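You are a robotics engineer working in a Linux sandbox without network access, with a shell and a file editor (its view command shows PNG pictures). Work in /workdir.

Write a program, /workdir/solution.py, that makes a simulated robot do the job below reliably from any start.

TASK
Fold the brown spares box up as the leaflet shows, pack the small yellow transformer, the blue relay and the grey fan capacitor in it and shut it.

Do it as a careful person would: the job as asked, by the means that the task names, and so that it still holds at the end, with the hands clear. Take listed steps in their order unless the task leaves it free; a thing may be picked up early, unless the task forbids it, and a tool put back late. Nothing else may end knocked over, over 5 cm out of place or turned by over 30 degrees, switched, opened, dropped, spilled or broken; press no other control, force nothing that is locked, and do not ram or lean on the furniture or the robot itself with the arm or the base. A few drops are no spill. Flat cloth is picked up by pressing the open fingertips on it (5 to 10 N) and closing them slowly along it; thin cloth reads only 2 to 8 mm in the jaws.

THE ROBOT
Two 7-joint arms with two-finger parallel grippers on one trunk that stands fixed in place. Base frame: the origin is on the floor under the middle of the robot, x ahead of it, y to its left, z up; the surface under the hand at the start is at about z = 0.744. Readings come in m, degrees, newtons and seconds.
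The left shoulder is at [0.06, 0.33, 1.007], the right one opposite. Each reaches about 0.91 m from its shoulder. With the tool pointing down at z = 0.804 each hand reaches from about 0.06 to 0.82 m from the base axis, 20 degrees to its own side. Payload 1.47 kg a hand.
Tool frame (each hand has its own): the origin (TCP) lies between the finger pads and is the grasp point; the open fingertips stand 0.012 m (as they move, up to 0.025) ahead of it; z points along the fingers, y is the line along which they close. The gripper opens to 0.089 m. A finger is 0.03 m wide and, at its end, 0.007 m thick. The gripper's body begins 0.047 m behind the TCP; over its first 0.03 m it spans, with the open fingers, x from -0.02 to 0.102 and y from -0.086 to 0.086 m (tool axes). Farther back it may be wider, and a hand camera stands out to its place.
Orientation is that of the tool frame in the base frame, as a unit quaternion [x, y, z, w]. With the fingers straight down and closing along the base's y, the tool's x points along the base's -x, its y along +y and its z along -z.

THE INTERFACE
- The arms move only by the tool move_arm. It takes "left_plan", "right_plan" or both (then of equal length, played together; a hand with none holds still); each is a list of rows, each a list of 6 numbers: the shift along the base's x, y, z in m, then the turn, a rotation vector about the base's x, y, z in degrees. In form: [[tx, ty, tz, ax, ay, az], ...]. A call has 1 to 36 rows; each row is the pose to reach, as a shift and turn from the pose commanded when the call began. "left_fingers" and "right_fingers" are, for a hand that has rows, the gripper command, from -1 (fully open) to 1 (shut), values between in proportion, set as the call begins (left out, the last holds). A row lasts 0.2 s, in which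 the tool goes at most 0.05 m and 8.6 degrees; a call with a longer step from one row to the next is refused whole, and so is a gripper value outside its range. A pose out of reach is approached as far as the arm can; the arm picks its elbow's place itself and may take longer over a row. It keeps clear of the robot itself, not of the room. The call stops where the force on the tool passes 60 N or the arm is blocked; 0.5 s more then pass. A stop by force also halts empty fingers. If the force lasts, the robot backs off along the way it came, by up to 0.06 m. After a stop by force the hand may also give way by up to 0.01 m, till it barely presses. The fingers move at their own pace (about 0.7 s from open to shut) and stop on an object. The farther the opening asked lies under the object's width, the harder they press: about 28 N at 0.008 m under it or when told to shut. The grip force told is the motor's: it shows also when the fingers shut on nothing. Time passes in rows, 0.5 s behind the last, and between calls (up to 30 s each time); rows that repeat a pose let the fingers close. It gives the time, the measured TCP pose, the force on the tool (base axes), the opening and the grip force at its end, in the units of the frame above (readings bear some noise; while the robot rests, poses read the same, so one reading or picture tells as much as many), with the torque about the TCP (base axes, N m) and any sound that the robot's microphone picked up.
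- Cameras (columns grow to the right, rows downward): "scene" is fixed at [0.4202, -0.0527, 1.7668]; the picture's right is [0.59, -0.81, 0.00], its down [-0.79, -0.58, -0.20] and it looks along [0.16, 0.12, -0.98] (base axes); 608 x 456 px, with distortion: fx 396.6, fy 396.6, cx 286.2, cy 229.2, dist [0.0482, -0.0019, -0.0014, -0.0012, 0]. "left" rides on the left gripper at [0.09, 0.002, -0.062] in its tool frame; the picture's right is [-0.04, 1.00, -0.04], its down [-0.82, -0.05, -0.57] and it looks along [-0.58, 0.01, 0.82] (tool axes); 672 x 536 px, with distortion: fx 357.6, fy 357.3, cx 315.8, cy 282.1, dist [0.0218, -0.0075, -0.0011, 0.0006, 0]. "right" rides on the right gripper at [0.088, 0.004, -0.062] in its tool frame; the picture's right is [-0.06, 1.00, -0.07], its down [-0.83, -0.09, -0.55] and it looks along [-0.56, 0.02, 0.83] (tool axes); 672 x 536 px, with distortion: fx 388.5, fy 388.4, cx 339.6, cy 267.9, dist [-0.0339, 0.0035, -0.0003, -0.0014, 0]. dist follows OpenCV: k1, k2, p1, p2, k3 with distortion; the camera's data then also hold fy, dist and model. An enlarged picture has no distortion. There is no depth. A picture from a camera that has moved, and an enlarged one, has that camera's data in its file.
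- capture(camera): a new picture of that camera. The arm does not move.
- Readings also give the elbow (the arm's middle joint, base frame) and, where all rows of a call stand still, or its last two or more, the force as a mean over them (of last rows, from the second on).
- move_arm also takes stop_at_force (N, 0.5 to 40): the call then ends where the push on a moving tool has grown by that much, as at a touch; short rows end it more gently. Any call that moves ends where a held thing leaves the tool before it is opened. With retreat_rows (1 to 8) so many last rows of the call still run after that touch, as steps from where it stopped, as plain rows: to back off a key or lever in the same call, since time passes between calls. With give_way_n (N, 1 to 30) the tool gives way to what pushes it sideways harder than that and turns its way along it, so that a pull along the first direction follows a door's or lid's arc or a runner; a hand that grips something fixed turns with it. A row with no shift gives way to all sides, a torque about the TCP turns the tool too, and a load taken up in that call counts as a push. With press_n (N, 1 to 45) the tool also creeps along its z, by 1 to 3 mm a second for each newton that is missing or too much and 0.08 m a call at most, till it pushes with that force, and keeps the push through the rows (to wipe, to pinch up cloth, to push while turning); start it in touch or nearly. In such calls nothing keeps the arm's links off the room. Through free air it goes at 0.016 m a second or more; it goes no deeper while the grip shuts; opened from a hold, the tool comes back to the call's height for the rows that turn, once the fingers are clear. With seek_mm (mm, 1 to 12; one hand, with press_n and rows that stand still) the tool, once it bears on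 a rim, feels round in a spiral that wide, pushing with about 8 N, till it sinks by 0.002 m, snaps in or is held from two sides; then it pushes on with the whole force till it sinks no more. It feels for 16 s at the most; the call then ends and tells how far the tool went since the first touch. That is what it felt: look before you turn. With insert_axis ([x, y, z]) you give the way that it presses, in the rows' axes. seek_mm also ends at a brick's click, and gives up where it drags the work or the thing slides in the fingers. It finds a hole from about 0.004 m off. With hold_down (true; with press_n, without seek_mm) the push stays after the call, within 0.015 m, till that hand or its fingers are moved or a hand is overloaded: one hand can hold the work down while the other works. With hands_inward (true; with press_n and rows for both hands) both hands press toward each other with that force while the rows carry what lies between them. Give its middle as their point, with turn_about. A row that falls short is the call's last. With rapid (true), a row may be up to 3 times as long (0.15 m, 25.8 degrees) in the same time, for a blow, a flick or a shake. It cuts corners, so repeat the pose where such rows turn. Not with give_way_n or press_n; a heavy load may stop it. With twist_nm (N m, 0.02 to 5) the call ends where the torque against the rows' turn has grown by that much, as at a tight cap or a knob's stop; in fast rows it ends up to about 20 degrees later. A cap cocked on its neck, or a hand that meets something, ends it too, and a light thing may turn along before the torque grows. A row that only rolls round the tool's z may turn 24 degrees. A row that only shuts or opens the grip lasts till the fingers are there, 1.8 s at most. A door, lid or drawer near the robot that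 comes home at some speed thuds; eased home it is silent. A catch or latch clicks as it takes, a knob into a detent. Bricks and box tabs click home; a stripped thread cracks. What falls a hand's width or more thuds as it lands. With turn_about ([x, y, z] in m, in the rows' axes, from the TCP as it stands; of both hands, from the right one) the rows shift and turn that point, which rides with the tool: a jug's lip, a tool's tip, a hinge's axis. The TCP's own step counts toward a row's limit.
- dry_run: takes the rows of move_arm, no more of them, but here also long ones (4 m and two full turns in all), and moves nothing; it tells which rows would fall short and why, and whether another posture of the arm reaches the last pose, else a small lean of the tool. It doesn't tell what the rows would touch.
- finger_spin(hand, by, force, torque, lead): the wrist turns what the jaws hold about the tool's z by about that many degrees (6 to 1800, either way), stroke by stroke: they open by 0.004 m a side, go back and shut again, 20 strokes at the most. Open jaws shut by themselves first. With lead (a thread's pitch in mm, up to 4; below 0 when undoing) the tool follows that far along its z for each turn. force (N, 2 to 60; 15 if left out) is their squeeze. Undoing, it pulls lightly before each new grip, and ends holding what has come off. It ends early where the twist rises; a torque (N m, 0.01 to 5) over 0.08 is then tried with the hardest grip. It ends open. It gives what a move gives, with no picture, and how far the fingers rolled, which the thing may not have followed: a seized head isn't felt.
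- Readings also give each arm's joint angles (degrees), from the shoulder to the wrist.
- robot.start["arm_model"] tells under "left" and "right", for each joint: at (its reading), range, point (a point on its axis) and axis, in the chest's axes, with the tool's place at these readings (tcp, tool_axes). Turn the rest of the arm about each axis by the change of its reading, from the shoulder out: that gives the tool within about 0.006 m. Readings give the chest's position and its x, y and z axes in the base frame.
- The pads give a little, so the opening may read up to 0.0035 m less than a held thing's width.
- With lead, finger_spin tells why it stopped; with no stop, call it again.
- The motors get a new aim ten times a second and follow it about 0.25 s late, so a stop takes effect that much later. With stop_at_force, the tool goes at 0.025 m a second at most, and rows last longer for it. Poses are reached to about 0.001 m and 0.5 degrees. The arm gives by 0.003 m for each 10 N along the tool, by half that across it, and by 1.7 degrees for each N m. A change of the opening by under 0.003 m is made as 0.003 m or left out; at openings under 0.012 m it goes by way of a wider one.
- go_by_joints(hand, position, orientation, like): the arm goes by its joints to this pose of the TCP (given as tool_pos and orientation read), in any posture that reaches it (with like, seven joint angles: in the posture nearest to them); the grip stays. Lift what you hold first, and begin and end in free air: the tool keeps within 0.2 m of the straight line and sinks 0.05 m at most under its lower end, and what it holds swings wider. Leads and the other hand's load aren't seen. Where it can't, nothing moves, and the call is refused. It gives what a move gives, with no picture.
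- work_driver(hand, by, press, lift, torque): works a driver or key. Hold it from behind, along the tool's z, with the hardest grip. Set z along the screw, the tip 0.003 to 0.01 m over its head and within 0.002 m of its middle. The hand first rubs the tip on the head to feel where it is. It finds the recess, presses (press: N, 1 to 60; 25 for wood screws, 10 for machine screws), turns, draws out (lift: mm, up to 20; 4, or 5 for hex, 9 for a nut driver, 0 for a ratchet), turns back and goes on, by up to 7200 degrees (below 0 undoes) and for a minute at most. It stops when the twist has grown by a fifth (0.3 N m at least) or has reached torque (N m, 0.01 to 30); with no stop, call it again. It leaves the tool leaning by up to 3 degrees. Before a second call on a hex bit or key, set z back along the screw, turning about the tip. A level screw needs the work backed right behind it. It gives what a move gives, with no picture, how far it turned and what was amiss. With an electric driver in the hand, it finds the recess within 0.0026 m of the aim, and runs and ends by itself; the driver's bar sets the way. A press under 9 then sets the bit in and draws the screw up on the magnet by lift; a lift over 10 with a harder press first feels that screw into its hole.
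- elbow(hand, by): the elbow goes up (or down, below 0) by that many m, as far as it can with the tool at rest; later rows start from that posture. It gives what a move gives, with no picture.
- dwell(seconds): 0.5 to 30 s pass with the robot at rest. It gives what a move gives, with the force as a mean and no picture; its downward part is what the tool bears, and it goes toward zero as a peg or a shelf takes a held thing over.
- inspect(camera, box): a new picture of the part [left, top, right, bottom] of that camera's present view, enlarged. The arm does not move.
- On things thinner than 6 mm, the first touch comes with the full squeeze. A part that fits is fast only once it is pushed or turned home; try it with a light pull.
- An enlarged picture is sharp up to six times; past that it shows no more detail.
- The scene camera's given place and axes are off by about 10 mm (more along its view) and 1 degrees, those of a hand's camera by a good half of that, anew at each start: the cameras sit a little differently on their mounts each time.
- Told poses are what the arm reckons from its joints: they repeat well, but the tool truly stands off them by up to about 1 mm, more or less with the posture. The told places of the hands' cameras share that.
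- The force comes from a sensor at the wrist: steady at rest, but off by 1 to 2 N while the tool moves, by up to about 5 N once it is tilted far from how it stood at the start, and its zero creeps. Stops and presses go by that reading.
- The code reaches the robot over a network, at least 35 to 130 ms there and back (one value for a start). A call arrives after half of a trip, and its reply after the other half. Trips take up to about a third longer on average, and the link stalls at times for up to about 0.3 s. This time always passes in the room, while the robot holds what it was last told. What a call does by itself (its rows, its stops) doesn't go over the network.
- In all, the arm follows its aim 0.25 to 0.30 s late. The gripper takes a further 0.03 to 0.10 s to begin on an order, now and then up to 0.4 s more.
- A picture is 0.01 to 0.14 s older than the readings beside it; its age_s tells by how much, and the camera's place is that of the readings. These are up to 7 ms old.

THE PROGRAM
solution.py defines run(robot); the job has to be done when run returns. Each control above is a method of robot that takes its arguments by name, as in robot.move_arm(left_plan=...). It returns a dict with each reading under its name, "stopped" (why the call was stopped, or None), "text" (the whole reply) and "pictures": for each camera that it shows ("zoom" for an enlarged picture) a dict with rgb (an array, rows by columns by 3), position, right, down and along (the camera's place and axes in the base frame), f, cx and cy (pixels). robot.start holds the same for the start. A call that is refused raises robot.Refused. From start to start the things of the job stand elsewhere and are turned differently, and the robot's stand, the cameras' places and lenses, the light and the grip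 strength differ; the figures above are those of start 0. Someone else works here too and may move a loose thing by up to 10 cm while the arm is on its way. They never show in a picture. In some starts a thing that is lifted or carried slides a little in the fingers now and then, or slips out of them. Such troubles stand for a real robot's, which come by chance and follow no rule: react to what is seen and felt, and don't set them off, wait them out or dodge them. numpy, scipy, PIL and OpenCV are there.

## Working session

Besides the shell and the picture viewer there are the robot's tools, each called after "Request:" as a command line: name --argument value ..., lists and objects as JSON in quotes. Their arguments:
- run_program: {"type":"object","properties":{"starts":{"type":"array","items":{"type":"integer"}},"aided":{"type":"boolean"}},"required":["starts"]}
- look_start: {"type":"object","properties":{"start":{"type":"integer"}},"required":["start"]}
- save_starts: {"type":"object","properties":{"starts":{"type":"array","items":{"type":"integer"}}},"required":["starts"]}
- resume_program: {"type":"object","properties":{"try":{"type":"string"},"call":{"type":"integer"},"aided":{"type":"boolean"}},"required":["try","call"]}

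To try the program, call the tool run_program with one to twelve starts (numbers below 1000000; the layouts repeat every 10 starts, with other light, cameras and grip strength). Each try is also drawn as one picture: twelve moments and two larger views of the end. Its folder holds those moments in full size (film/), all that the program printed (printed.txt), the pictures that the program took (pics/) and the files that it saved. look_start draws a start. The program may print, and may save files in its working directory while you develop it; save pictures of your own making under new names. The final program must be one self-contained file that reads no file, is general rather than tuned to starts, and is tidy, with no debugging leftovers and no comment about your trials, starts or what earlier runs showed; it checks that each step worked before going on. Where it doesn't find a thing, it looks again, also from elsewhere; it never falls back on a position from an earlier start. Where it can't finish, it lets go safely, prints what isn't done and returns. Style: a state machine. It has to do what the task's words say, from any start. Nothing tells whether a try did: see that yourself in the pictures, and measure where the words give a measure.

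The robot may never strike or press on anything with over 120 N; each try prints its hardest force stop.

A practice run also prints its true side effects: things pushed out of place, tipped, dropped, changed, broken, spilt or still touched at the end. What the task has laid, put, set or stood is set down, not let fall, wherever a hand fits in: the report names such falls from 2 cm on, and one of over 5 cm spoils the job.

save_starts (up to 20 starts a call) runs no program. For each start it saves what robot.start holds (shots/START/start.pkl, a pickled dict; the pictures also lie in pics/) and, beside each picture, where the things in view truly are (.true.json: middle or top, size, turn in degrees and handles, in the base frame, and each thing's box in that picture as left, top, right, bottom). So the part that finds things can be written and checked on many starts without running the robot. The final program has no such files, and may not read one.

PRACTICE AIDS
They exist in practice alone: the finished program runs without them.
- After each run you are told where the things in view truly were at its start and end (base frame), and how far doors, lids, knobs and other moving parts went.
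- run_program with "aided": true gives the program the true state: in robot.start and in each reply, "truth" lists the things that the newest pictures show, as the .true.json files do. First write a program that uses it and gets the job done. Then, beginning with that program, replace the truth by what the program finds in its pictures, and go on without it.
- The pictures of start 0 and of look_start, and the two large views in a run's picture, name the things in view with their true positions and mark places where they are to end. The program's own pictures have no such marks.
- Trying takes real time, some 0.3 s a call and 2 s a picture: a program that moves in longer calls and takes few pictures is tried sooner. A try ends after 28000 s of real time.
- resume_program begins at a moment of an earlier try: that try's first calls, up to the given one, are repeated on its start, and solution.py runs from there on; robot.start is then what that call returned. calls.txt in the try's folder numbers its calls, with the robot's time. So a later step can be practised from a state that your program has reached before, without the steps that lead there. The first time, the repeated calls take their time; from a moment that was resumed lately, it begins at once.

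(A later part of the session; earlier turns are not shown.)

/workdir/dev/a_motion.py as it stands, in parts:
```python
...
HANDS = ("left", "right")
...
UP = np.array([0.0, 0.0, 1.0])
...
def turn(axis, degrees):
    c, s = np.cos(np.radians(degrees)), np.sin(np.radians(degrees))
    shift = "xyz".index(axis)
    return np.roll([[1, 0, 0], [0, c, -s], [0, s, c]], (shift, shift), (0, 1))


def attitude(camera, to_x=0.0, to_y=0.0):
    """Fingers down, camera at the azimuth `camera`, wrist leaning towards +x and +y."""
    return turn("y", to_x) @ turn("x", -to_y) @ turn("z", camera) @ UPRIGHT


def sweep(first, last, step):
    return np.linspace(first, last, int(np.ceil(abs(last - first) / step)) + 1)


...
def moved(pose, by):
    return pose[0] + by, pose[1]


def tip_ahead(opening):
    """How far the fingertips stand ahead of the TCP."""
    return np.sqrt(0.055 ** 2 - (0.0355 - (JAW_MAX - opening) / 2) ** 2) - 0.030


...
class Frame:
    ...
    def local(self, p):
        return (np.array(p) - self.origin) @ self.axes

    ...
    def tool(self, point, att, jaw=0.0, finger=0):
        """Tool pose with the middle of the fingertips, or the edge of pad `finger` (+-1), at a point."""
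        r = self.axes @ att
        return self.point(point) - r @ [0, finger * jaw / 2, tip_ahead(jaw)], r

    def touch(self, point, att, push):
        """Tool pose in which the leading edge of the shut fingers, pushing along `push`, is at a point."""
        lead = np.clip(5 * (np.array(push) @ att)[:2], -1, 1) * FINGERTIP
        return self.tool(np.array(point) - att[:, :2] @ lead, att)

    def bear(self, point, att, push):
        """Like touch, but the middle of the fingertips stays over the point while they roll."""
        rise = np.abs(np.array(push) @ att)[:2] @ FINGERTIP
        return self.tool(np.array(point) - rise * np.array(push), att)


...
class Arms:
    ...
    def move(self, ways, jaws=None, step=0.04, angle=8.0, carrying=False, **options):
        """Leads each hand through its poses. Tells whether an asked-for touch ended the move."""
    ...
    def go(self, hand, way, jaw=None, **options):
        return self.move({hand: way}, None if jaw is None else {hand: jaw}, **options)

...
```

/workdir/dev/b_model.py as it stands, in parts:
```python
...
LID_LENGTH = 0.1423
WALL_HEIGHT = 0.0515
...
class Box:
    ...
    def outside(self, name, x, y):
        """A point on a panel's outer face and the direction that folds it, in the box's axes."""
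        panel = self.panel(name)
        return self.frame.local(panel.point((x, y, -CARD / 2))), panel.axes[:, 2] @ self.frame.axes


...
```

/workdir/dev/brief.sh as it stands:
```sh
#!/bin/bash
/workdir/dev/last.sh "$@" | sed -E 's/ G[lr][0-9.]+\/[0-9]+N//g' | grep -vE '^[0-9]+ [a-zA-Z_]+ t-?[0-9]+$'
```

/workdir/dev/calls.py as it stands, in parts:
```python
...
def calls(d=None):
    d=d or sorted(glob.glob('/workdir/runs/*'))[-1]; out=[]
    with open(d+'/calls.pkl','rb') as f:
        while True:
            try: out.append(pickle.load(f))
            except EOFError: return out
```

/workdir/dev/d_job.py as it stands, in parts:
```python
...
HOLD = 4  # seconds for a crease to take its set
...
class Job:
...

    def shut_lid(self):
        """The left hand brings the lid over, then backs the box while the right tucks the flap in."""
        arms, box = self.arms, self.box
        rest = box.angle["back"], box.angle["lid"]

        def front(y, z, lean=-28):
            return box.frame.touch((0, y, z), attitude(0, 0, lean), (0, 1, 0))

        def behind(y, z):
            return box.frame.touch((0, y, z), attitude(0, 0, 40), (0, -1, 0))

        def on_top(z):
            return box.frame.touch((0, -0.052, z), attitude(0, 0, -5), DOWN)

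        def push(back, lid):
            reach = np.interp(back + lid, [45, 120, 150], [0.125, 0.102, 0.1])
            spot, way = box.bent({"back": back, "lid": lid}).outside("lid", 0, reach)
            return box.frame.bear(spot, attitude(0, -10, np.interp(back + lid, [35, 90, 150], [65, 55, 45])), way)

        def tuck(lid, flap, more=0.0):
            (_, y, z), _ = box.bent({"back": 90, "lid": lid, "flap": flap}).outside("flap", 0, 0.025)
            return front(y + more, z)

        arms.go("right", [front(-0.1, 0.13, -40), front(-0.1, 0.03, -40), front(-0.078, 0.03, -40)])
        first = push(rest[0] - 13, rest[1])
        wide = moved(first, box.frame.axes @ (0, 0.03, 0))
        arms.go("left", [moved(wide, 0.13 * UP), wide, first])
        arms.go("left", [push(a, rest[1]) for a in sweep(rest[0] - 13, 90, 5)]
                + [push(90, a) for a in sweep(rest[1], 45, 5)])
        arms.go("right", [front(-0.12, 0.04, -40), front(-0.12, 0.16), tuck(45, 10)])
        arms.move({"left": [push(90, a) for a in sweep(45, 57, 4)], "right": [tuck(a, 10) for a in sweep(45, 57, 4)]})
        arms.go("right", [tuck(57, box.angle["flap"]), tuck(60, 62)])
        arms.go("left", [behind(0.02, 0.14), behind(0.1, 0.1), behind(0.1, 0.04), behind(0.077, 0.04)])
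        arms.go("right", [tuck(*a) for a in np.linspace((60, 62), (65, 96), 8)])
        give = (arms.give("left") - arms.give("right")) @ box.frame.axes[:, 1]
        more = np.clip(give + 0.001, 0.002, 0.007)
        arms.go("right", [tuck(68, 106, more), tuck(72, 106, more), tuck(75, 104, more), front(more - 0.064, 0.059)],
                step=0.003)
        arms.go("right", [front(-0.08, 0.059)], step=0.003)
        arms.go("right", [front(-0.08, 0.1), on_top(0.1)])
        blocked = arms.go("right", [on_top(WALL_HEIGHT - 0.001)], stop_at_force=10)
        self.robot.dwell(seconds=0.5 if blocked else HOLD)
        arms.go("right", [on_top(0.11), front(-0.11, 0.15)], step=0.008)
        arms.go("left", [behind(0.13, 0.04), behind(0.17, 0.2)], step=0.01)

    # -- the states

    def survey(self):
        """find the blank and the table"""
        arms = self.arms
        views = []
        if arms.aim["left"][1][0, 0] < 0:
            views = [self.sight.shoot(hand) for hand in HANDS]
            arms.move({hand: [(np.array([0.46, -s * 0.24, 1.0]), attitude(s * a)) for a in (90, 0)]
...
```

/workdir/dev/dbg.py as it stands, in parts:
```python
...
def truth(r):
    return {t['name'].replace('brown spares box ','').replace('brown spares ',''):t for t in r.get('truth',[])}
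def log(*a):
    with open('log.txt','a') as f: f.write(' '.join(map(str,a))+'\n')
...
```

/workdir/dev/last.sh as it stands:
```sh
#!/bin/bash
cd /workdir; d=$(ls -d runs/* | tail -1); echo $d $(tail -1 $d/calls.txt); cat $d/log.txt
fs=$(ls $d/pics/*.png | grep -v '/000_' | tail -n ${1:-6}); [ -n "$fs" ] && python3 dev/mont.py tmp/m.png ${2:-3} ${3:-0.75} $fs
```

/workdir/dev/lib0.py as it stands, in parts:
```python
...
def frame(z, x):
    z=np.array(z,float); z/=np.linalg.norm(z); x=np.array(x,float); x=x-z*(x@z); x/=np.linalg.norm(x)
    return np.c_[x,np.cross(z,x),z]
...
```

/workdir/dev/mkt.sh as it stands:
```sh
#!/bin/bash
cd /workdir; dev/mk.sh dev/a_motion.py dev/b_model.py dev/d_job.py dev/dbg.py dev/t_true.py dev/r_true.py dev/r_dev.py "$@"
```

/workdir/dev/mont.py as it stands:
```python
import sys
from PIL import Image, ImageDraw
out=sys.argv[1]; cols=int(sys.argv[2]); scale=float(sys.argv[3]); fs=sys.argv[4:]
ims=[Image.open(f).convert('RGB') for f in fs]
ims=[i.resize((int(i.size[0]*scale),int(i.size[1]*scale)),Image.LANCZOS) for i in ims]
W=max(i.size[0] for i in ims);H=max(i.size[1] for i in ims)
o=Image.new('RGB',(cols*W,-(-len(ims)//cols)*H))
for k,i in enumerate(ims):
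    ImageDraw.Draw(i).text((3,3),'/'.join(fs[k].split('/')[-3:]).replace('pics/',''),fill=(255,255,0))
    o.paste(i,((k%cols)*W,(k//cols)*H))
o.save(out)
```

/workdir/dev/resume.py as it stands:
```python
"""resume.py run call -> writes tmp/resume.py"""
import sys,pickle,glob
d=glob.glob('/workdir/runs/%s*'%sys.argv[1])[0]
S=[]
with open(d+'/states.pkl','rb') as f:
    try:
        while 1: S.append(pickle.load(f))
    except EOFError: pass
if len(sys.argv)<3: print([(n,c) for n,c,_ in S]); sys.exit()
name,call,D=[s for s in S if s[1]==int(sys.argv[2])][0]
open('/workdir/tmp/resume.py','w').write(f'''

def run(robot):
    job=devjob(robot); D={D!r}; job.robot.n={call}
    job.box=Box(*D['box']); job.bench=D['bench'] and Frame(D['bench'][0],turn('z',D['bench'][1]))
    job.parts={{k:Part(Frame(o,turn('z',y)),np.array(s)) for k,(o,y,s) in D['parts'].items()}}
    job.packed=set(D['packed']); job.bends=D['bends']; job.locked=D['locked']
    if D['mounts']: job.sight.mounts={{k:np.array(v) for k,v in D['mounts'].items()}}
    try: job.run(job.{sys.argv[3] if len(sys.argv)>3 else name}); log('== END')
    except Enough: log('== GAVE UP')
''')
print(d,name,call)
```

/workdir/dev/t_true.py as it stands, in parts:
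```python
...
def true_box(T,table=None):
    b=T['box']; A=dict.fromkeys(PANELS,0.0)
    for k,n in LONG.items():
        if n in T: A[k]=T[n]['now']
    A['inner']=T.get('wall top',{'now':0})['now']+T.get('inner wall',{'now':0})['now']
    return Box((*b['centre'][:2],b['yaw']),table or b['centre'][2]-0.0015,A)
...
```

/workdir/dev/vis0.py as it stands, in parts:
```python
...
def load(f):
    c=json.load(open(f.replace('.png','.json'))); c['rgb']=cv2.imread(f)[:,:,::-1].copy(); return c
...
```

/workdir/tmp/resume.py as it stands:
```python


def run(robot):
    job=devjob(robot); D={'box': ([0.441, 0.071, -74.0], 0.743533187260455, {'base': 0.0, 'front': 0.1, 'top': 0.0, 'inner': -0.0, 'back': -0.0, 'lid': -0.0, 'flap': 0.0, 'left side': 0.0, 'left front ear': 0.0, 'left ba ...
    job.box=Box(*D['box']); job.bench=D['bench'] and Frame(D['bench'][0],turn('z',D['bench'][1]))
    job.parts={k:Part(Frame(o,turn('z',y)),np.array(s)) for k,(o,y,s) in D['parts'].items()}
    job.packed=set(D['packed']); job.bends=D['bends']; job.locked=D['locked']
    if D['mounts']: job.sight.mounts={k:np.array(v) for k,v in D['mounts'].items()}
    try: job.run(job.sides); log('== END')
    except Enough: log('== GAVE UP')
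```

View /workdir/tmp/m.png

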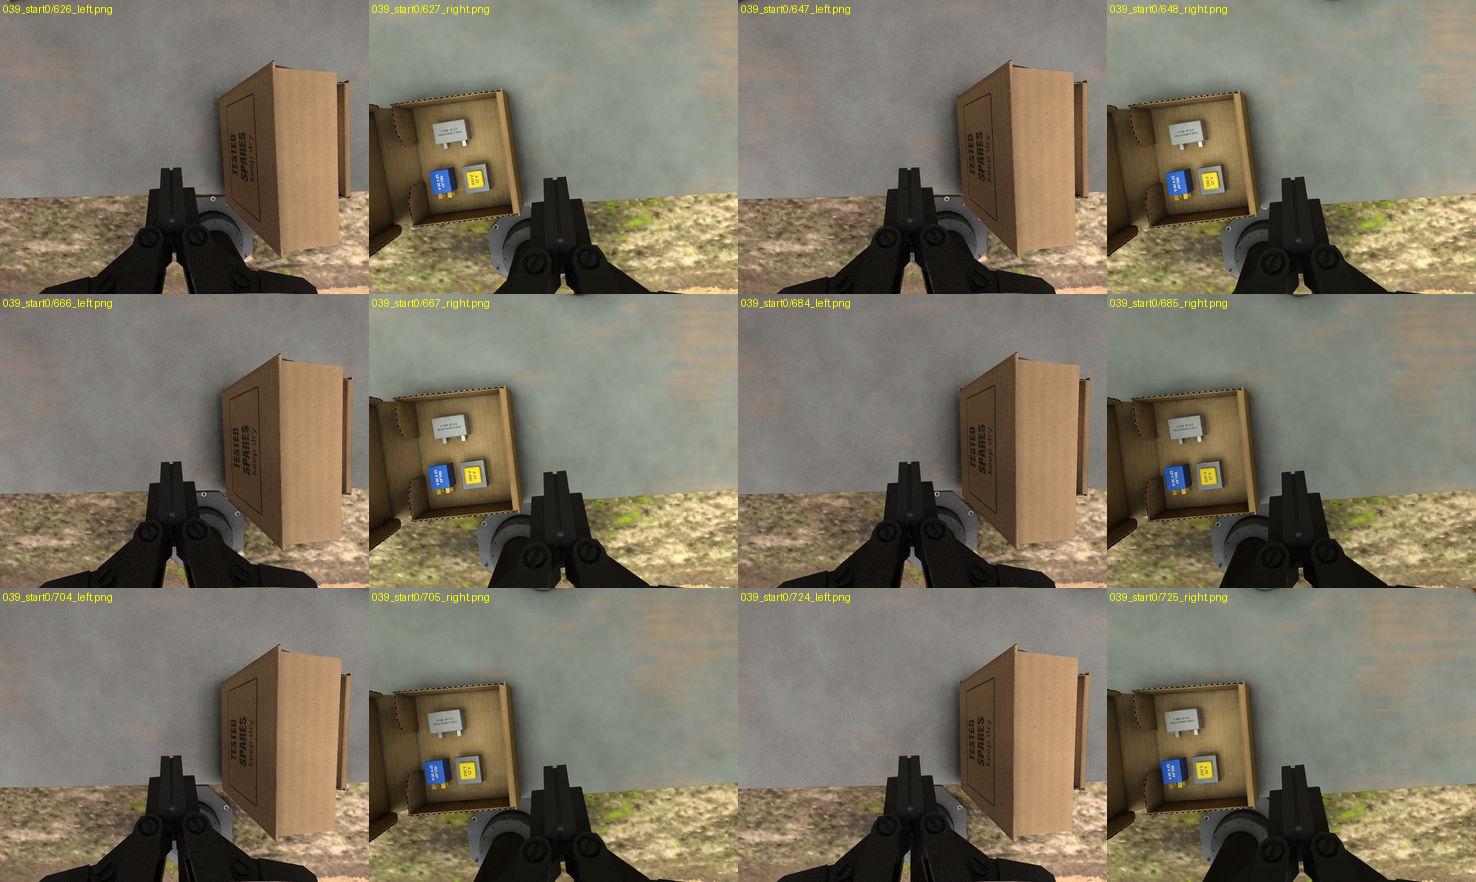

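```bash
cd /workdir && dev/brief.sh 12 4 0.55 | cut -c1-200 | sed -E 's/ F[lr]\(-?[0-9]\.[0-9],-?[0-9]\.[0-9],-?1?[0-9]\.[0-9]\)//g' | grep -vE '^[0-9]+ [a-zA-Z_]+ t-?[0-9]+$' | sed -E 's/ t[0-9]+ / /'
```

```text
runs/039_start0 677 1356.5 s move_arm
== sides at call 128
129 moveLR box(446,96,745)y-89t0
135 moveR box(448,98,745)y-89t0
138 moveL box(448,99,745)y-89t0
139 moveL LS152 LFE-43 LBE-43 BW-1 box(451,95,745)y-86t4 Fl(-1.3,6.0,20.3)
140 dwel LS159 LFE-72 LBE-73 box(451,95,745)y-86t2
141 moveL LS92 LFE-39 LBE-39 BW0 box(451,95,745)y-86t0
142 moveR box(447,94,745)y-86t0
== sides at call 143
150 moveL box(449,93,745)y-86t0
154 moveR RS150 RFE-38 RBE-38 BW-1 box(452,97,745)y-89t2
155 dwel RS158 RFE-70 RBE-70 BW0 box(452,97,745)y-89t0
156 moveR RS91 RFE-37 RBE-38 box(452,96,745)y-89t0
157 moveL box(448,96,745)y-89t0
== sides at call 158
== ears at call 161
168 moveR box(450,98,745)y-89t0
171 moveL box(451,98,745)y-89t0
173 moveL LS82 LFE153 FW-1
175 moveL LFE89
178 moveL LBE159 NEAR8:block/body2
179 dwel LBE158
180 moveL LBE92 NEAR8:block/body2
182 moveL LS92 STOP row 7 (left hand): the force on the tool changed by as much as was as
184 moveR box(449,96,745)y-89t0
== ears at call 185
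192 moveL box(451,95,745)y-89t0
197 moveR RS82 RFE154
198 dwel box(452,95,745)y-89t0
199 moveR RFE89
202 moveR RBE159 NEAR9:body2/block
203 dwel RBE158
204 moveR RBE92 NEAR8:body2/block
205 moveR box(452,94,745)y-89t0
206 moveR RS92 box(452,95,745)y-89t0 STOP row 7 (right hand): the force on the tool changed by as much as was a
208 moveL box(450,95,745)y-89t0
== ears at call 209
== front_wall at call 212
219 moveL box(452,94,745)y-89t0
223 moveR LFE90 RFE90 FW90 box(456,94,745)y-88t0
225 moveR LFE89 RFE89 FW50
226 moveL box(450,95,745)y-88t0
== front_wall at call 227
== roll at call 230
237 moveLR box(452,96,745)y-89t0
238 moveLR LFE88 FW47 box(507,89,745)y-20t0
239 moveLR box(507,87,745)y-18t0
== roll at call 240
247 moveLR box(508,88,745)y-19t0
248 moveLR box(521,81,745)y-6t0
249 moveLR box(522,79,745)y-5t0
== roll at call 250
257 moveL box(524,79,745)y-5t0
261 moveR LFE93 RFE93 LBE91 FW91 WT71 IW12 box(526,81,745)y-5t0
262 dwel WT72 IW10
263 moveR LFE89 RFE89 FW52 WT40 IW2
265 moveR LFE90 RFE90 FW89 WT57 IW4
266 moveR FW90 WT76 IW8
267 moveR WT85 IW9
268 moveR FW88 WT98 IW10
269 moveR IW22
270 moveR IW36 box(526,80,745)y-5t0
271 moveR IW51 box(526,79,745)y-5t0
272 moveR FW89 IW61 box(526,78,745)y-5t0
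273 moveR WT91 IW70
274 moveR WT90 IW71
275 moveL IW72 box(527,77,745)y-5t0
276 moveL WT89 IW73
277 moveR FW87 WT85 IW60 box(527,72,745)y-5t0
278 moveR FW90 WT70 IW108 box(527,80,745)y-5t0
279 dwel WT71 IW109 BW-1 box(527,81,746)y-5t0
280 moveR WT77 IW102 BW0 box(527,80,745)y-5t0
== roll at call 281
287 moveR WT82 IW97 STOP row 9 (right hand): the force on the tool changed by as much as was a heard:click, click
== roll at call 288
== back_wall at call 292
300 moveLR box(528,80,745)y-5t0
301 moveLR box(527,80,745)y-3t0
302 moveLR box(525,78,745)y-2t0
== back_wall at call 303
311 moveR box(528,81,745)y-2t0
315 moveL BW2
316 moveL BW89 LW1
317 dwel BW90
318 moveL BW41
319 moveR box(526,79,745)y-2t0
== back_wall at call 320
== wings at call 324
333 moveL BW82 LID8
334 moveL box(544,68,745)y-92t0
335 moveR box(545,68,745)y-91t0
337 moveR box(544,68,745)y-91t0
338 moveLR RW94 box(515,17,745)y-61t0 ELBOWr0.90
339 dwel RW95 box(515,16,745)y-61t0 ELBOWr0.90
340 moveLR BW81 LID9 RW53 box(524,41,745)y-75t0 ELBOWr0.94
341 moveR box(523,41,745)y-75t0 ELBOWr0.94
342 moveR LID8 ELBOWr0.94
343 moveLR BW82 box(544,68,745)y-91t0 ELBOWr0.92
344 moveR RW130 box(545,72,746)y-92t1 ELBOWr0.93
345 moveR RW142 box(548,71,746)y-91t0 ELBOWr0.93
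346 moveR RW153 box(547,69,746)y-91t0 ELBOWr0.93 NEAR5:cam/cam
347 moveR RW164 box(544,67,746)y-91t0 ELBOWr0.93 NEAR5:cam/cam
348 dwel ELBOWr0.93
349 moveR RW96 box(544,68,745)y-92t0 ELBOWr0.93 NEAR3:cam/cam
350 moveR ELBOWr0.94
352 moveL box(586,95,745)y70t0
353 moveR RS91 ELBOWr0.95
354 moveR LID7 ELBOWr0.97
355 moveR LID8 LW0 ELBOWr0.97
356 moveLR LW94 box(561,-39,746)y-1t0 ELBOWr0.88
357 dwel box(561,-38,745)y-1t0 ELBOWr0.87
358 moveLR LW52 box(592,17,745)y31t0 ELBOWr0.90
359 moveR ELBOWr0.90
360 moveR box(592,16,745)y31t0 ELBOWr0.90
361 moveLR box(586,96,746)y70t0 ELBOWr0.91
362 moveR LW133 box(587,99,746)y71t1 ELBOWr0.91
363 moveR LID9 LW143 box(583,96,745)y70t0 ELBOWr0.91
364 moveR LID8 LW152 box(584,96,745)y70t0 ELBOWr0.91
365 moveR LW164 box(584,95,745)y70t0 ELBOWr0.91
366 dwel box(585,95,745)y70t0 ELBOWr0.91
367 moveR LW96 box(586,96,745)y71t0 ELBOWr0.91
368 moveR box(586,95,745)y71t0 ELBOWr0.91
369 moveR LID7
370 go_b box(586,96,745)y71t0
371 moveL LID8 box(565,86,745)y-1t0
372 moveL BW41 LID0 box(564,86,745)y-2t0
373 moveL box(564,87,745)y-2t0
== wings at call 375
== flap at call 378
385 moveL BW42
386 moveL RBE91 BW39 LID3 FL97 box(562,85,745)y-2t0
388 moveL BW41 LID1 FL55 box(561,87,745)y-2t0
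389 moveL LID0
== flap at call 390
== pack at call 394
411 moveR STOP row 13 (right hand): the force on the tool changed by as much as was 
== pack at call 413
434 moveR STOP row 13 (right hand): the force on the tool changed by as much as was 
== pack at call 436
456 moveR STOP row 3 (right hand): the held thing left the tool; the commanded pose 
PRINT While trying to pack the parts: stopped in row 3 (right hand): the held thing left the tool; the commanded pose is now the measured one
== pack at call 459
476 moveR STOP row 12 (right hand): the force on the tool changed by as much as was 
== pack at call 478
== shut at call 488
493 moveR box(561,89,745)y-2t0
495 moveL BW91 LID44 box(561,86,745)y-2t0
497 moveLR LID54 box(560,82,745)y-2t0
498 moveR BW90 LID60 FL65 box(560,84,745)y-2t0
499 moveL box(561,85,745)y-2t0
500 moveR BW89 LID67 FL90 box(561,87,745)y-2t0
501 moveR BW87 LID79 FL98 box(562,87,745)y-1t0
502 moveR BW86 FL72 box(560,83,745)y-2t0
503 moveR BW81 LID61 FL120 box(561,82,745)y-2t0
504 moveR LBE89 RBE89 BW83 LID65 FL117 box(563,88,745)y-1t0 STOP row 2 (right hand): the force on the tool changed by as much as was a
505 dwel FL118
506 moveR BW66 LID46 FL66 box(559,74,745)y-4t0
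507 moveL LID44
== shut at call 507
508 moveLR BW50
509 go_b BW51
512 moveR box(559,75,745)y-4t0
514 moveL BW79 LID60
516 moveLR BW83 LID65
518 moveL BW59 LID44 box(557,50,745)y-5t0
525 moveR BW58
== shut at call 526
527 moveLR BW50
531 moveR box(556,50,745)y-4t0
532 moveL box(556,51,745)y-4t0
533 moveL BW79 LID60
535 moveLR BW83 LID65
537 moveL BW57 LID44 box(554,25,745)y-5t0
541 moveR box(553,24,745)y-5t0
== shut at call 545
546 moveLR BW50
547 go_b BW48 box(536,34,745)y3t0
550 moveR box(536,35,745)y3t0
551 moveL LID43
552 moveL BW79 LID60
554 moveLR BW83 LID65
556 moveL BW57 LID43 box(537,8,745)y3t0
560 moveR BW56 box(537,7,745)y3t0
== shut at call 564
565 moveLR BW50
569 moveR box(537,8,745)y3t0
571 moveL BW79 LID60
573 moveLR BW83 LID66
575 moveL BW59 LID44 box(537,-18,745)y2t0
576 moveR box(538,-18,745)y2t0
579 moveR BW58
== shut at call 583
584 moveLR BW50
589 moveR LID43 box(537,-16,745)y2t0
591 moveL BW79 LID60
593 moveLR BW84 LID65
594 moveR BW83
595 moveL BW55 LID44 box(538,-46,745)y1t0
596 moveR box(538,-46,745)y2t0
599 moveR BW54 box(538,-46,745)y1t0
600 moveR LS91
== shut at call 603
604 moveLR BW51
607 moveR LID43 box(538,-45,745)y1t0
609 moveL BW79 LID60
611 moveLR BW83 LID65
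613 moveL BW57 LID44 box(537,-72,745)y0t0
620 moveR RW95 box(537,-73,745)y0t0
== shut at call 621
622 moveLR BW50
625 moveR box(537,-72,745)y0t0
627 moveL BW79 LID60
628 moveR BW78
629 moveLR BW83 LID65
631 moveL BW58 LID43 box(537,-98,745)y0t0
635 moveR box(537,-99,745)y0t0
638 moveR LW95
== shut at call 639
640 moveLR BW50
641 go_b LID44
644 moveR box(537,-98,745)y0t0
646 moveL BW79 LID60
648 moveLR BW83 LID65
650 moveL BW57 LID43 box(536,-126,745)y0t0
652 moveR BW56
654 moveR FL65
== shut at call 658
659 moveLR BW50
665 moveL BW79 LID60
667 moveLR BW83 LID65
669 moveL BW59 LID43 box(535,-150,745)y0t0
673 moveR BW58 FL66 box(535,-151,745)y0t0
PRINT Not done: shut the lid
== END
```

```bash
cd /workdir && cat > dev/ld.py <<'EOF'
import pickle,glob,sys
def loadall(f):
    S=[]
    with open(f,'rb') as fh:
        try:
            while 1: S.append(pickle.load(fh))
        except EOFError: pass
    return S
def rundir(n): return glob.glob('/workdir/runs/%s*'%n)[0]
def src(*names):
    return ''.join(open('/workdir/dev/%s.py'%n).read() for n in names)
EOF
cat > dev/shutlog.py <<'EOF'
import sys; sys.path.insert(0,'dev')
from ld import *
exec(src('a_motion','b_model','dbg','t_true'))
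d=rundir(sys.argv[1]); C=loadall(d+'/calls.pkl'); n0=loadall(d+'/states.pkl')[0][1]; T={}
for i,(name,kw,r) in enumerate(C):
    T.update(truth(r)); n=n0+i+1
    if int(sys.argv[2])<=n<=int(sys.argv[3]) and 'left_tool_pos' in r:
        b=true_box(T); o='%d BW%.0f L%.0f F%.0f '%(n,b.angle['back'],b.angle['lid'],b.angle['flap'])
        o+=' crease%s tip%s'%(np.round(b.outside('flap',0,0)[0][1:]*1000,1),np.round(b.outside('flap',0,0.0385)[0][1:]*1000,1))
        for h in HANDS:
            R=Rotation.from_quat(r[h+'_orientation']).as_matrix(); w=r[h+'_gripper_width']; p=np.array(r[h+'_tool_pos'])+R[:,2]*tip_ahead(w)
            e=[np.round(b.frame.local(p+s*R[:,1]*(w/2 if w>0.005 else 0.0065))[1:]*1000,1) for s in (1,-1)]
            o+=' %s %s %s F%s'%(h[0],*e,np.round((np.array(r[h+'_wrist_force'])@b.frame.axes)[1:],1))
        print(o)
EOF
python3 dev/shutlog.py 039 494 504; cat dev/joints.py; python3 - <<'EOF'
import sys; sys.path.insert(0,'/workdir/dev')
from ld import *
import numpy as np
C=loadall(rundir('039')+'/calls.pkl')
for i,(name,kw,r) in enumerate(C):
    n=129+i
    if 319<n<372 and 'left_tool_pos' in r: print(n,name[:5],np.round(r['right_joint angles']).astype(int),np.round(r['right_elbow'],2),np.round(r['right_tool_pos'],2))
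EOF
```

```text
494 BW41 L0 F55  crease[221.9 126.5] tip[218.1 164.8] l [230.2  79.3] [235.7  67.7] F[-0.5  0.7] r [-90.3  21.6] [-80.4  30. ] F[-0.  -0.1]
495 BW91 L44 F55  crease[-23.8 152.8] tip[-61.8 146.8] l [  4.4 128.5] [ 13.2 119. ] F[0.5 1.8] r [-88.   21.7] [-78.1  30.1] F[-1.5  0.3]
496 BW91 L44 F55  crease[-23.3 153.4] tip[-61.3 147.5] l [  4.3 128.8] [ 13.1 119.3] F[0.4 0.7] r [-54.9 160.1] [-43.5 166.3] F[ 0.1 -0.3]
497 BW91 L54 F55  crease[-40.1 134.2] tip[-76.5 121.6] l [ -3.8 113.7] [  5.3 104.6] F[0.4 1.6] r [-71.8 132.4] [-60.3 138.6] F[-0.   0.1]
498 BW90 L60 F65  crease[-48.2 121.6] tip[-79.7  99.6] l [ -6.2 113.5] [  2.9 104.4] F[-0.6  0.7] r [-77.8 103. ] [-66.3 109.2] F[-0.8  0.9]
499 BW90 L60 F65  crease[-47.6 122.3] tip[-79.4 100.5] l [79.  39.9] [88.9 31.5] F[-0.5  0.2] r [-78.4 103.2] [-67.  109.4] F[-0.3  0.7]
500 BW89 L67 F90  crease[-53.8 108.6] tip[-69.4  73.4] l [77.8 40.1] [87.8 31.8] F[2.  0.5] r [-74.  81.] [-62.6  87.2] F[-2.8  1.4]
501 BW87 L79 F98  crease[-61.2  82.5] tip[-64.6  44.2] l [79.3 40.5] [89.2 32.1] F[3.9 0.7] r [-75.9  53.5] [-64.4  59.6] F[-4.8  1.2]
502 BW86 L79 F72  crease[-59.   87.2] tip[-79.8  54.8] l [80.6 40.5] [90.5 32.2] F[-0.5  1.1] r [-87.4  53.4] [-76.   59.6] F[-0.5  0.6]
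503 BW81 L61 F120  crease[-29.9 136.5] tip[-35.   98.4] l [84.5 39.7] [94.5 31.4] F[ 2.4 -0.7] r [-52.2 102. ] [-39.3 103.1] F[-3.2  1.8]
504 BW83 L65 F117  crease[-39.9 124.7] tip[-43.   86.3] l [82.5 39.9] [92.5 31.6] F[1.7 0.7] r [-62.3  76.8] [-49.4  78. ] F[-2.   0.8]
import pickle,sys,numpy as np
np.set_printoptions(precision=2,suppress=True,linewidth=200)
f=open(sys.argv[1]+'/calls.pkl','rb'); h=sys.argv[2]; i=0; last=None
while True:
    try: n,kw,r=pickle.load(f)
    except EOFError: break
    i+=1
    if h+'_joint angles' in r:
        q=np.array(r[h+'_joint angles'])
        if last is None or abs(q-last).max()>float(sys.argv[3]): print(i,q.round().astype(int),np.array(r[h+'_tool_pos']),np.array(r[h+'_elbow'])); last=q
320 move_ [  8  36  39  94 -20  53  54] [ 0.26 -0.27  1.22] [0.52 0.07 0.87]
321 move_ [ -4  -9  36 132 -21  31  49] [ 0.06 -0.3   1.3 ] [ 0.51 -0.08  0.98]
322 go_by [ -4  -9  36 132 -21  31  49] [ 0.06 -0.3   1.3 ] [ 0.51 -0.08  0.98]
325 move_ [ -4 -10  36 133 -20  31  48] [ 0.05 -0.3   1.3 ] [ 0.51 -0.08  0.98]
326 go_by [ -4 -10  36 133 -20  31  48] [ 0.05 -0.3   1.3 ] [ 0.51 -0.08  0.98]
329 move_ [ -2 -22  12 148  -2  24  12] [-0.   -0.32  1.3 ] [ 0.51 -0.26  0.98]
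330 move_ [ -2 -22  12 148  -2  24  12] [-0.   -0.32  1.3 ] [ 0.51 -0.26  0.98]
331 move_ [ -2 -22  12 148  -2  24  12] [-0.   -0.32  1.3 ] [ 0.51 -0.26  0.98]
332 move_ [ -2 -22  12 148  -2  24  12] [-0.   -0.32  1.3 ] [ 0.51 -0.26  0.98]
333 move_ [ -2 -22  12 148  -2  24  12] [-0.   -0.32  1.3 ] [ 0.51 -0.26  0.98]
334 move_ [ -2 -22  12 148  -2  24  12] [-0.   -0.32  1.3 ] [ 0.51 -0.26  0.98]
335 move_ [ 126  -83 -109  103   25   45 -119] [ 0.27 -0.54  1.03] [ 0.62 -0.11  0.88]
336 move_ [ 133  -84 -108  102   26   39 -120] [ 0.3  -0.51  1.02] [ 0.62 -0.05  0.88]
337 move_ [ 133  -84 -108  102   26   39 -120] [ 0.3  -0.51  1.02] [ 0.62 -0.05  0.87]
338 move_ [ 153 -110 -103  125  -23  -76  -92] [ 0.33 -0.41  0.9 ] [ 0.59 -0.03  0.88]
339 dwell [ 153 -110 -103  125  -23  -76  -91] [ 0.32 -0.41  0.9 ] [ 0.59 -0.03  0.88]
340 move_ [ 130 -100 -111  128  -38  -30  -71] [ 0.28 -0.52  0.94] [ 0.6  -0.04  0.87]
341 move_ [ 130 -100 -111  128  -38  -30  -71] [ 0.28 -0.52  0.94] [ 0.61 -0.04  0.87]
342 move_ [ 119  -99 -115  137  -42  -29  -71] [ 0.24 -0.56  0.94] [ 0.57 -0.09  0.87]
343 move_ [ 121 -106  -97  103  -14   43  -94] [ 0.25 -0.54  0.92] [ 0.62 -0.11  0.88]
344 move_ [ 133 -103  -98  102   -7   33  -99] [ 0.29 -0.5   0.93] [ 0.62 -0.02  0.87]
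345 move_ [ 133 -103  -98  102   -7   33  -99] [ 0.29 -0.5   0.93] [ 0.62 -0.01  0.87]
346 move_ [ 135 -104  -98  102   -7   31  -99] [ 0.3  -0.49  0.93] [ 0.62 -0.    0.87]
347 move_ [ 135 -103  -98  102   -7   30  -99] [ 0.3  -0.49  0.93] [ 0.62 -0.    0.87]
348 dwell [ 135 -103  -98  102   -7   30  -99] [ 0.3  -0.49  0.93] [0.62 0.   0.87]
349 move_ [ 135 -103  -98  102   -7   30  -99] [ 0.3  -0.5   0.93] [ 0.62 -0.    0.87]
350 move_ [ 122 -102  -99  105   -7   40  -98] [ 0.26 -0.54  0.94] [ 0.62 -0.09  0.88]
351 move_ [ 11 -18  -3 145 -12  24  17] [ 0.02 -0.34  1.3 ] [ 0.52 -0.27  0.98]
352 move_ [ 11 -18  -3 144 -12  24  17] [ 0.02 -0.34  1.3 ] [ 0.52 -0.27  0.98]
353 move_ [ 117  -96 -124  144  -72  -22  -48] [ 0.23 -0.57  0.95] [ 0.45 -0.04  0.87]
354 move_ [ 132  -93 -121  139  -59  -30  -53] [ 0.29 -0.52  0.97] [0.47 0.02 0.87]
355 move_ [ 132  -93 -121  139  -59  -30  -53] [ 0.29 -0.52  0.97] [0.47 0.02 0.87]
356 move_ [ 119 -114 -104  127  -37   25  -80] [ 0.23 -0.53  0.88] [0.48 0.01 0.88]
357 dwell [ 119 -114 -104  127  -37   25  -80] [ 0.23 -0.53  0.87] [0.48 0.01 0.87]
358 move_ [ 119 -108 -109  137  -31    5  -85] [ 0.23 -0.55  0.9 ] [0.48 0.01 0.87]
359 move_ [ 119 -108 -109  137  -31    5  -85] [ 0.24 -0.55  0.9 ] [0.48 0.01 0.88]
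360 move_ [ 107 -107 -111  141  -31   13  -86] [ 0.19 -0.58  0.9 ] [ 0.47 -0.04  0.87]
361 move_ [ 109 -104 -118  151  -34  -14  -87] [ 0.2  -0.58  0.91] [ 0.45 -0.04  0.87]
362 move_ [ 131 -105 -111  139  -30  -24  -85] [ 0.28 -0.51  0.91] [0.48 0.04 0.87]
363 move_ [ 131 -105 -111  139  -30  -24  -85] [ 0.28 -0.51  0.91] [0.49 0.04 0.87]
364 move_ [ 134 -106 -110  136  -30  -24  -85] [ 0.29 -0.49  0.91] [0.49 0.06 0.87]
365 move_ [ 135 -105 -110  136  -30  -24  -85] [ 0.29 -0.49  0.91] [0.49 0.06 0.87]
366 dwell [ 135 -106 -110  136  -30  -24  -85] [ 0.29 -0.49  0.91] [0.49 0.06 0.87]
367 move_ [ 134 -106 -110  136  -30  -23  -85] [ 0.29 -0.49  0.91] [0.49 0.06 0.87]
368 move_ [ 113 -104 -117  149  -34  -16  -85] [ 0.21 -0.57  0.91] [ 0.46 -0.03  0.88]
369 move_ [-10 -10  20 136  -5  23  15] [ 0.06 -0.31  1.3 ] [ 0.57 -0.24  0.98]
370 go_by [ 31 -10 -20 135 -20  25  26] [ 0.07 -0.35  1.3 ] [ 0.57 -0.24  0.98]
371 move_ [ 31 -10 -20 136 -20  25  26] [ 0.07 -0.35  1.3 ] [ 0.57 -0.24  0.98]
```

```bash
cd /workdir && python3 - <<'EOF'
s=open('dev/d_job.py').read()
a=s.index("    def shut_lid(self):"); b=s.index("    # -- the states")
s=s[:a]+'''    def shut_lid(self):
        """The left hand brings the lid over, then backs the box while the right tucks the flap in.

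        The right fingers stand astride the lid's front edge: one bends the flap, one holds the lid down.
        """
        arms, box, jaw, lever = self.arms, self.box, 0.045, 0.024
        back, lid, flap = (box.angle[name] for name in ("back", "lid", "flap"))

        def front(y, z):
            return box.frame.touch((0, y, z), attitude(0, 0, -40), (0, 1, 0))

        def behind(y, z):
            return box.frame.touch((0, y, z), attitude(0, 0, 40), (0, -1, 0))

        def on_top(z, lean):
            return box.frame.tool((0, -0.03, z), attitude(0, 0, lean), jaw, finger=-1)

        def push(back, lid):
            reach = np.interp(back + lid, [45, 120], [0.125, 0.07])
            spot, way = box.bent({"back": back, "lid": lid}).outside("lid", 0, reach)
            return box.frame.bear(spot, attitude(0, -10, np.interp(back + lid, [35, 90], [65, 58])), way)

        def tuck(lid, flap, more=0.0):
            bent = box.bent({"back": 90, "lid": lid, "flap": flap})
            _, along, across = turn("x", flap) @ (0, lever, 0)
            on_flap, _ = bent.outside("flap", 0, lever)
            on_lid, _ = bent.outside("lid", 0, LID_LENGTH + along - np.sqrt(jaw ** 2 - across ** 2))
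            _, y, z = on_lid - on_flap
            return box.frame.tool(on_flap + (0, more, 0), attitude(0, 0, -np.degrees(np.arctan2(z, y))), jaw, finger=1)

        arms.go("right", [front(-0.1, 0.13), front(-0.1, 0.03), front(-0.078, 0.03)])
        first = push(back - 13, lid)
        wide = moved(first, box.frame.axes @ (0, 0.03, 0))
        arms.go("left", [moved(wide, 0.13 * UP), wide, first])
        arms.go("left", [push(a, lid) for a in sweep(back - 13, 90, 5)] + [push(90, a) for a in sweep(lid, 45, 5)])
        arms.go("right", [front(-0.12, 0.04), front(-0.12, 0.18)])
        arms.move({"left": [push(90, a) for a in sweep(45, 58, 4)], "right": [moved(tuck(61, flap), 0.06 * UP)]},
                  jaws={"right": jaw})
        arms.go("right", [tuck(61, flap + 5)], step=0.015)
        arms.go("left", [behind(0.06, 0.1), behind(0.11, 0.08), behind(0.11, 0.04), behind(0.077, 0.04)], step=0.02)
        arms.go("right", [tuck(*a) for a in np.linspace((61, flap + 5), (66, 96), 8)])
        give = (arms.give("left") - arms.give("right")) @ box.frame.axes[:, 1]
        more = np.clip(give + 0.001, 0.002, 0.007)
        arms.go("right", [tuck(69, 103, more), tuck(73, 103, more), tuck(78, 100, more)], step=0.003)
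        blocked = arms.go("right", [on_top(0.072, -19), on_top(WALL_HEIGHT - 0.001, 2)], stop_at_force=10)
        self.robot.dwell(seconds=0.5 if blocked else HOLD)
        arms.go("right", [on_top(0.11, 0), front(-0.11, 0.15)], step=0.008)
        arms.go("left", [behind(0.13, 0.04), behind(0.17, 0.2)], step=0.01)

'''+s[b:]
open('dev/d_job.py','w').write(s)
EOF
cat > dev/b.sh <<'EOF'
#!/bin/bash
# b.sh run : compact log
cd /workdir; d=$(ls -d runs/$1* | tail -1); echo $d $(tail -1 $d/calls.txt)
sed -E 's/ G[lr][0-9.]+\/[0-9]+N//g; s/ ELBOW[lr][0-9.]+//g; s/ F[lr]\(-?[0-9]\.[0-9],-?[0-9]\.[0-9],-?1?[0-9]\.[0-9]\)//g; s/STOP row [0-9]+ \(.*as much as was ?a?s?/touch/' $d/log.txt | grep -vE '^[0-9]+ [a-zA-Z_]+ t-?[0-9]+$' | sed -E 's/ t[0-9]+ / /' | cut -c1-200
EOF
chmod +x dev/b.sh; python3 dev/resume.py 039 488 && echo "VISITS=3" >> tmp/resume.py && dev/mkt.sh tmp/resume.py
```

```text
/workdir/runs/039_start0 shut 488
```

Request:
resume_program --try "039_start0" --call 488 --aided true

```text
start 0: the program ran to its end; ended at 899 s after 15 calls; force stops 0; side effects: none; picture: runs/040_start0/film.png
truly, at the start (base frame, m): brown spares box middle [0.628, 0.159, 0.745], turned 2.0 degrees; small yellow transformer middle [0.524, -0.102, 0.754], turned -86.0 degrees; brown spares box inside top [0.628, 0.161, 0.747], turned 2.0 degrees; blue relay middle [0.61, -0.086, 0.755], turned 155.0 degrees; grey fan capacitor middle [0.753, -0.02, 0.753], turned 65.0 degrees; brown spares box left side middle [0.517, 0.155, 0.745], turned to 0.0 degrees (shut 90.0, open 0.0); brown spares box left back ear middle [0.514, 0.255, 0.745], turned to 0.0 degrees (shut 90.0, open 0.0); brown spares box left front ear middle [0.521, 0.053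, 0.745], turned to -0.0 degrees (shut 90.0, open 0.0); brown spares box left lid wing middle [0.521, 0.354, 0.745], turned to 0.0 degrees (shut 90.0, open 0.0); brown spares box back wall middle [0.624, 0.26, 0.745], turned to -0.0 degrees (shut 90.0, open 0.0); brown spares box inner wall middle [0.633, 0.004, 0.745], turned to 0.0 degrees (shut 90.0, open 0.0); brown spares box front wall middle [0.631, 0.058, 0.745], turned to -0.0 degrees (shut 90.0, open 0.0); brown spares box lid middle [0.621, 0.355, 0.745], turned to 0.0 degrees (shut 90.0, open 0.0); brown spares box wall top middle [0.632, 0.031, 0.745], turned to -0.0 degrees (shut 90.0, open 0.0); brown spares box lid flap middle [0.618, 0.446, 0.745], turned to 0.0 degrees (shut 90.0, open 0.0); brown spares box right side middle [0.738, 0.163, 0.745], turned to 0.0 degrees (shut 90.0, open 0.0)
truly, at the end (base frame, m): brown spares box middle [0.596, 0.273, 0.745], turned -29.0 degrees; small yellow transformer middle [0.551, 0.261, 0.757], turned -25.0 degrees; brown spares box inside top [0.597, 0.275, 0.747], turned -29.0 degrees; blue relay middle [0.576, 0.313, 0.758], turned 153.0 degrees; grey fan capacitor middle [0.628, 0.253, 0.756], turned 61.0 degrees; brown spares box wall top middle [0.56, 0.209, 0.794], turned to 82.6 degrees (shut 90.0, open 0.0); brown spares box front wall middle [0.559, 0.206, 0.769], turned to 89.5 degrees (shut 90.0, open 0.0); brown spares box inner wall middle [0.562, 0.212, 0.77], turned to 96.5 degrees (shut 90.0, open 0.0); brown spares box left front ear middle [0.511, 0.236, 0.768], turned to 89.6 degrees (shut 90.0, open 0.0); brown spares box lid flap middle [0.706, 0.474, 0.879], turned to 54.7 degrees (shut 90.0, open 0.0); brown spares box right side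 middle [0.671, 0.232, 0.769], turned to 91.4 degrees (shut 90.0, open 0.0); brown spares box left side middle [0.521, 0.314, 0.769], turned to 91.5 degrees (shut 90.0, open 0.0); brown spares box left lid wing middle [0.605, 0.455, 0.833], turned to 95.8 degrees (shut 90.0, open 0.0); brown spares box lid middle [0.679, 0.424, 0.817], turned to -1.0 degrees (shut 90.0, open 0.0); brown spares box right back ear middle [0.683, 0.308, 0.768], turned to 91.1 degrees (shut 90.0, open 0.0); brown spares box left back ear middle [0.579, 0.365, 0.768], turned to 90.7 degrees (shut 90.0, open 0.0)
truly, parts that move: brown spares box left side turns from 90 (shut) to 0 (open) degrees: 0 at the start, 0 to 159.1 on the way, 91.5 at the end; brown spares box left back ear turns from 90 (shut) to 0 (open) degrees: 0 at the start, -72.9 to 158.6 on the way, 90.7 at the end; brown spares box left front ear turns from 90 (shut) to 0 (open) degrees: -0 at the start, -72 to 153.4 on the way, 89.6 at the end; brown spares box left lid wing turns from 90 (shut) to 0 (open) degrees: 0 at the start, -0.1 to 164.2 on the way, 95.8 at the end; brown spares box back wall turns from 90 (shut) to 0 (open) degrees: -0 at the start, -1.1 to 90 on the way, 37.5 at the end; brown spares box inner wall turns from 90 (shut) to 0 (open) degrees: 0 at the start, 0 to 109.3 on the way, 96.5 at the end; brown spares box front wall turns from 90 (shut) to 0 (open) degrees: -0 at the start, -1.3 to 90.6 on the way, 89.5 at the end; brown spares box lid turns from 90 (shut) to 0 (open) degrees: 0 at the start, -1 to 9 on the way, -1 at the end
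```

```bash
cd /workdir && dev/b.sh 040; python3 dev/shutlog.py 040 494 505
```

```text
runs/040_start0 503 899.2 s move_arm
== shut at call 488
489 moveLR LS92 RS91 LFE90 RFE90 LBE91 RBE91 FW90 WT83 IW96 BW38 LW96 box(595,272,745)y-29t0
493 moveR box(596,272,745)y-29t0
494 moveL LID-1 FL55 RW96 SHORT l row 8 (row 8: the arm is stretched; short by 0.008 m and 2.0 degrees)
PRINT While trying to shut the lid: a pose is out of reach
497 moveL SHORT l row 1 (row 1: the arm is stretched; short by 0.011 m and 0.0 degrees)
PRINT While withdrawing: a pose is out of reach
== shut at call 497
502 moveR box(596,273,745)y-29t0
503 moveL SHORT l row 8 (row 8: the arm is stretched; short by 0.018 m and 7.0 degrees)
PRINT While trying to shut the lid: a pose is out of reach
== GAVE UP
494 BW38 L-1 F55  crease[230.6 115.5] tip[229.8 154. ] l [168.9 201. ] [178.2 192. ] F[-0.5  0.7] r [-88.2  21.9] [-78.2  30.2] F[-0.2  0.1]
495 BW38 L-1 F55  crease[230.6 115.5] tip[229.8 154. ] l [169.1 201.3] [178.4 192.3] F[-0.4  0.9] r [-133.8   75.1] [-123.8   83.4] F[-0.1 -0.1]
496 BW38 L-1 F55  crease[230.6 115.5] tip[229.8 154. ] l [169.  201.2] [178.3 192.2] F[-0.7  0.7] r [-133.   197.4] [-123.   205.7] F[-0.4  0.3]
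497 BW38 L-1 F55  crease[230.6 115.5] tip[229.8 154. ] l [170.8 204. ] [180.2 195. ] F[-0.7  0.7] r [-132.7  197.2] [-122.7  205.5] F[-0.2 -0.2]
498 BW38 L-1 F55  crease[230.6 115.5] tip[229.8 154. ] l [130.1 217.9] [141.5 217.9] F[0.4 0.2] r [-148.8  218.3] [-137.4  218.4] F[-0.4  0. ]
499 BW38 L-1 F55  crease[230.6 115.5] tip[229.8 154. ] l [130.1 219. ] [141.5 219. ] F[0.6 0.1] r [-148.9  218.4] [-137.5  218.5] F[-0.4 -0.2]
502 BW38 L-1 F55  crease[230.6 115.5] tip[229.8 154. ] l [129.3 219.2] [140.7 219.3] F[0.4 0.2] r [-88.3  20.9] [-78.3  29.3] F[ 0.1 -0.1]
503 BW38 L-1 F55  crease[230.6 115.5] tip[229.8 154. ] l [211.5 201.8] [221.5 193.5] F[-0.2  0.6] r [-88.4  21. ] [-78.5  29.4] F[-0.  -0.1]
```

View /workdir/runs/040_start0/film.png

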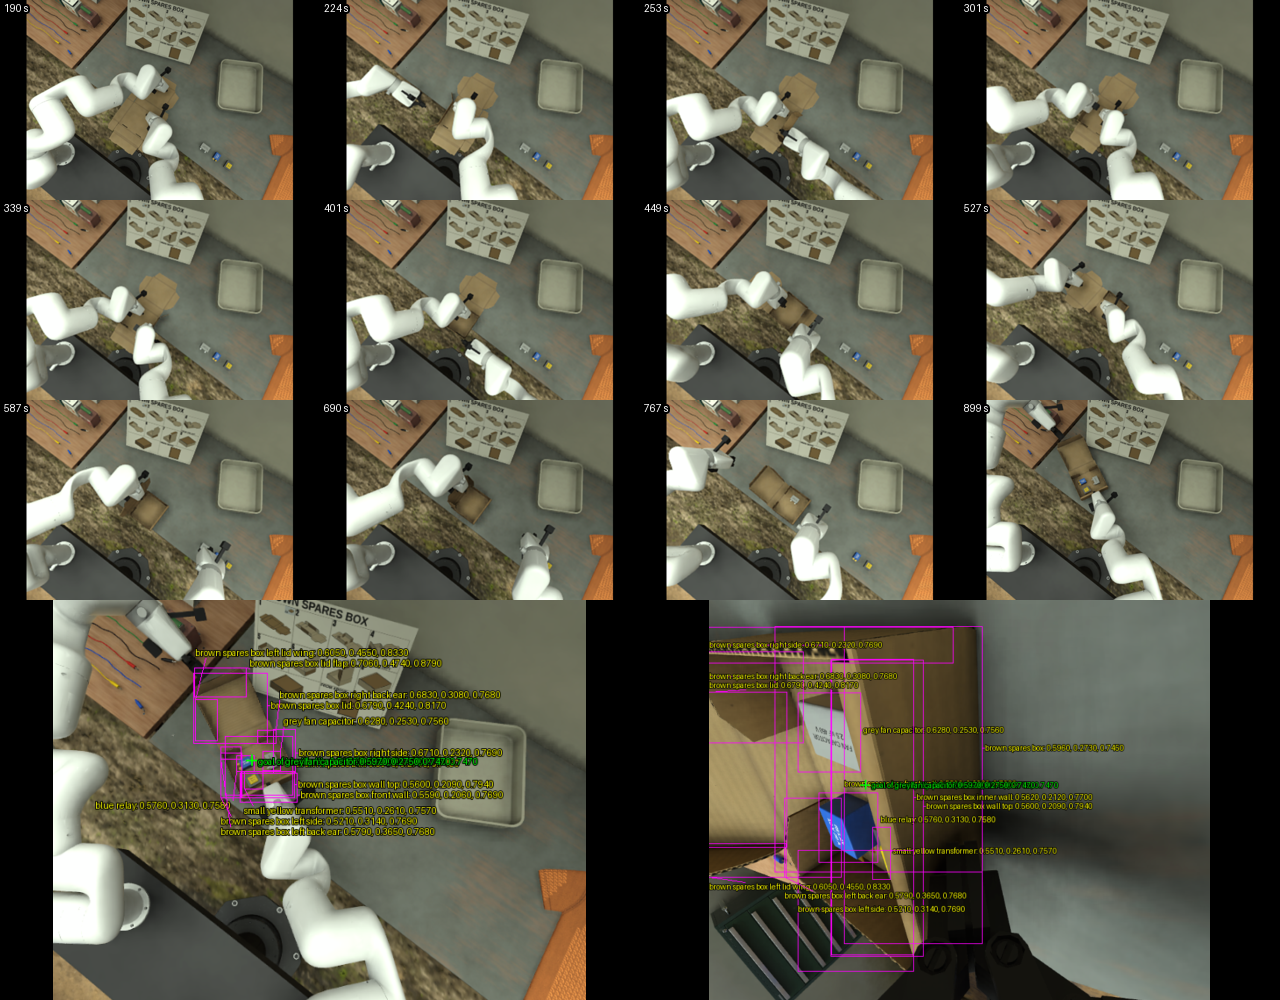

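```bash
cd /workdir && sed -n '470,492p' runs/040_start0/calls.txt | tr '\n' ';'; echo; sed -n '470,492p' runs/039_start0/calls.txt| tr '\n' ';'; python3 dev/mont.py tmp/m.png 3 0.6 runs/040_start0/pics/000_*.png
```

```text
470 842.6 s capture;471 844.5 s move_arm;472 847.5 s move_arm;473 849.0 s move_arm;474 850.0 s move_arm;475 853.3 s move_arm;476 855.5 s move_arm;477 857.0 s move_arm;478 858.2 s move_arm;479 861.0 s move_arm;480 863.2 s go_by_joints;481 863.3 s capture;482 863.4 s capture;483 865.9 s move_arm;484 868.2 s go_by_joints;485 870.1 s move_arm;486 870.2 s capture;487 871.7 s move_arm;488 871.8 s capture;489 874.7 s move_arm;490 877.7 s go_by_joints;491 877.8 s capture;492 877.9 s capture;
470 844.8 s capture;471 846.7 s move_arm;472 849.4 s move_arm;473 850.9 s move_arm;474 852.0 s move_arm;475 857.6 s move_arm;476 860.8 s move_arm;477 862.0 s move_arm;478 863.1 s move_arm;479 864.8 s move_arm;480 866.9 s go_by_joints;481 867.0 s capture;482 867.2 s capture;483 868.9 s move_arm;484 871.0 s go_by_joints;485 872.1 s move_arm;486 872.2 s capture;487 873.5 s move_arm;488 873.6 s capture;489 876.2 s move_arm;490 879.2 s go_by_joints;491 879.3 s capture;492 879.4 s capture;Traceback (most recent call last):
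  File "/workdir/dev/mont.py", line 4, in <module>
    ims=[Image.open(f).convert('RGB') for f in fs]
         ~~~~~~~~~~^^^
    fp = builtins.open(filename, "rb")
FileNotFoundError: [Errno 2] No such file or directory: 'runs/040_start0/pics/000_*.png'
```

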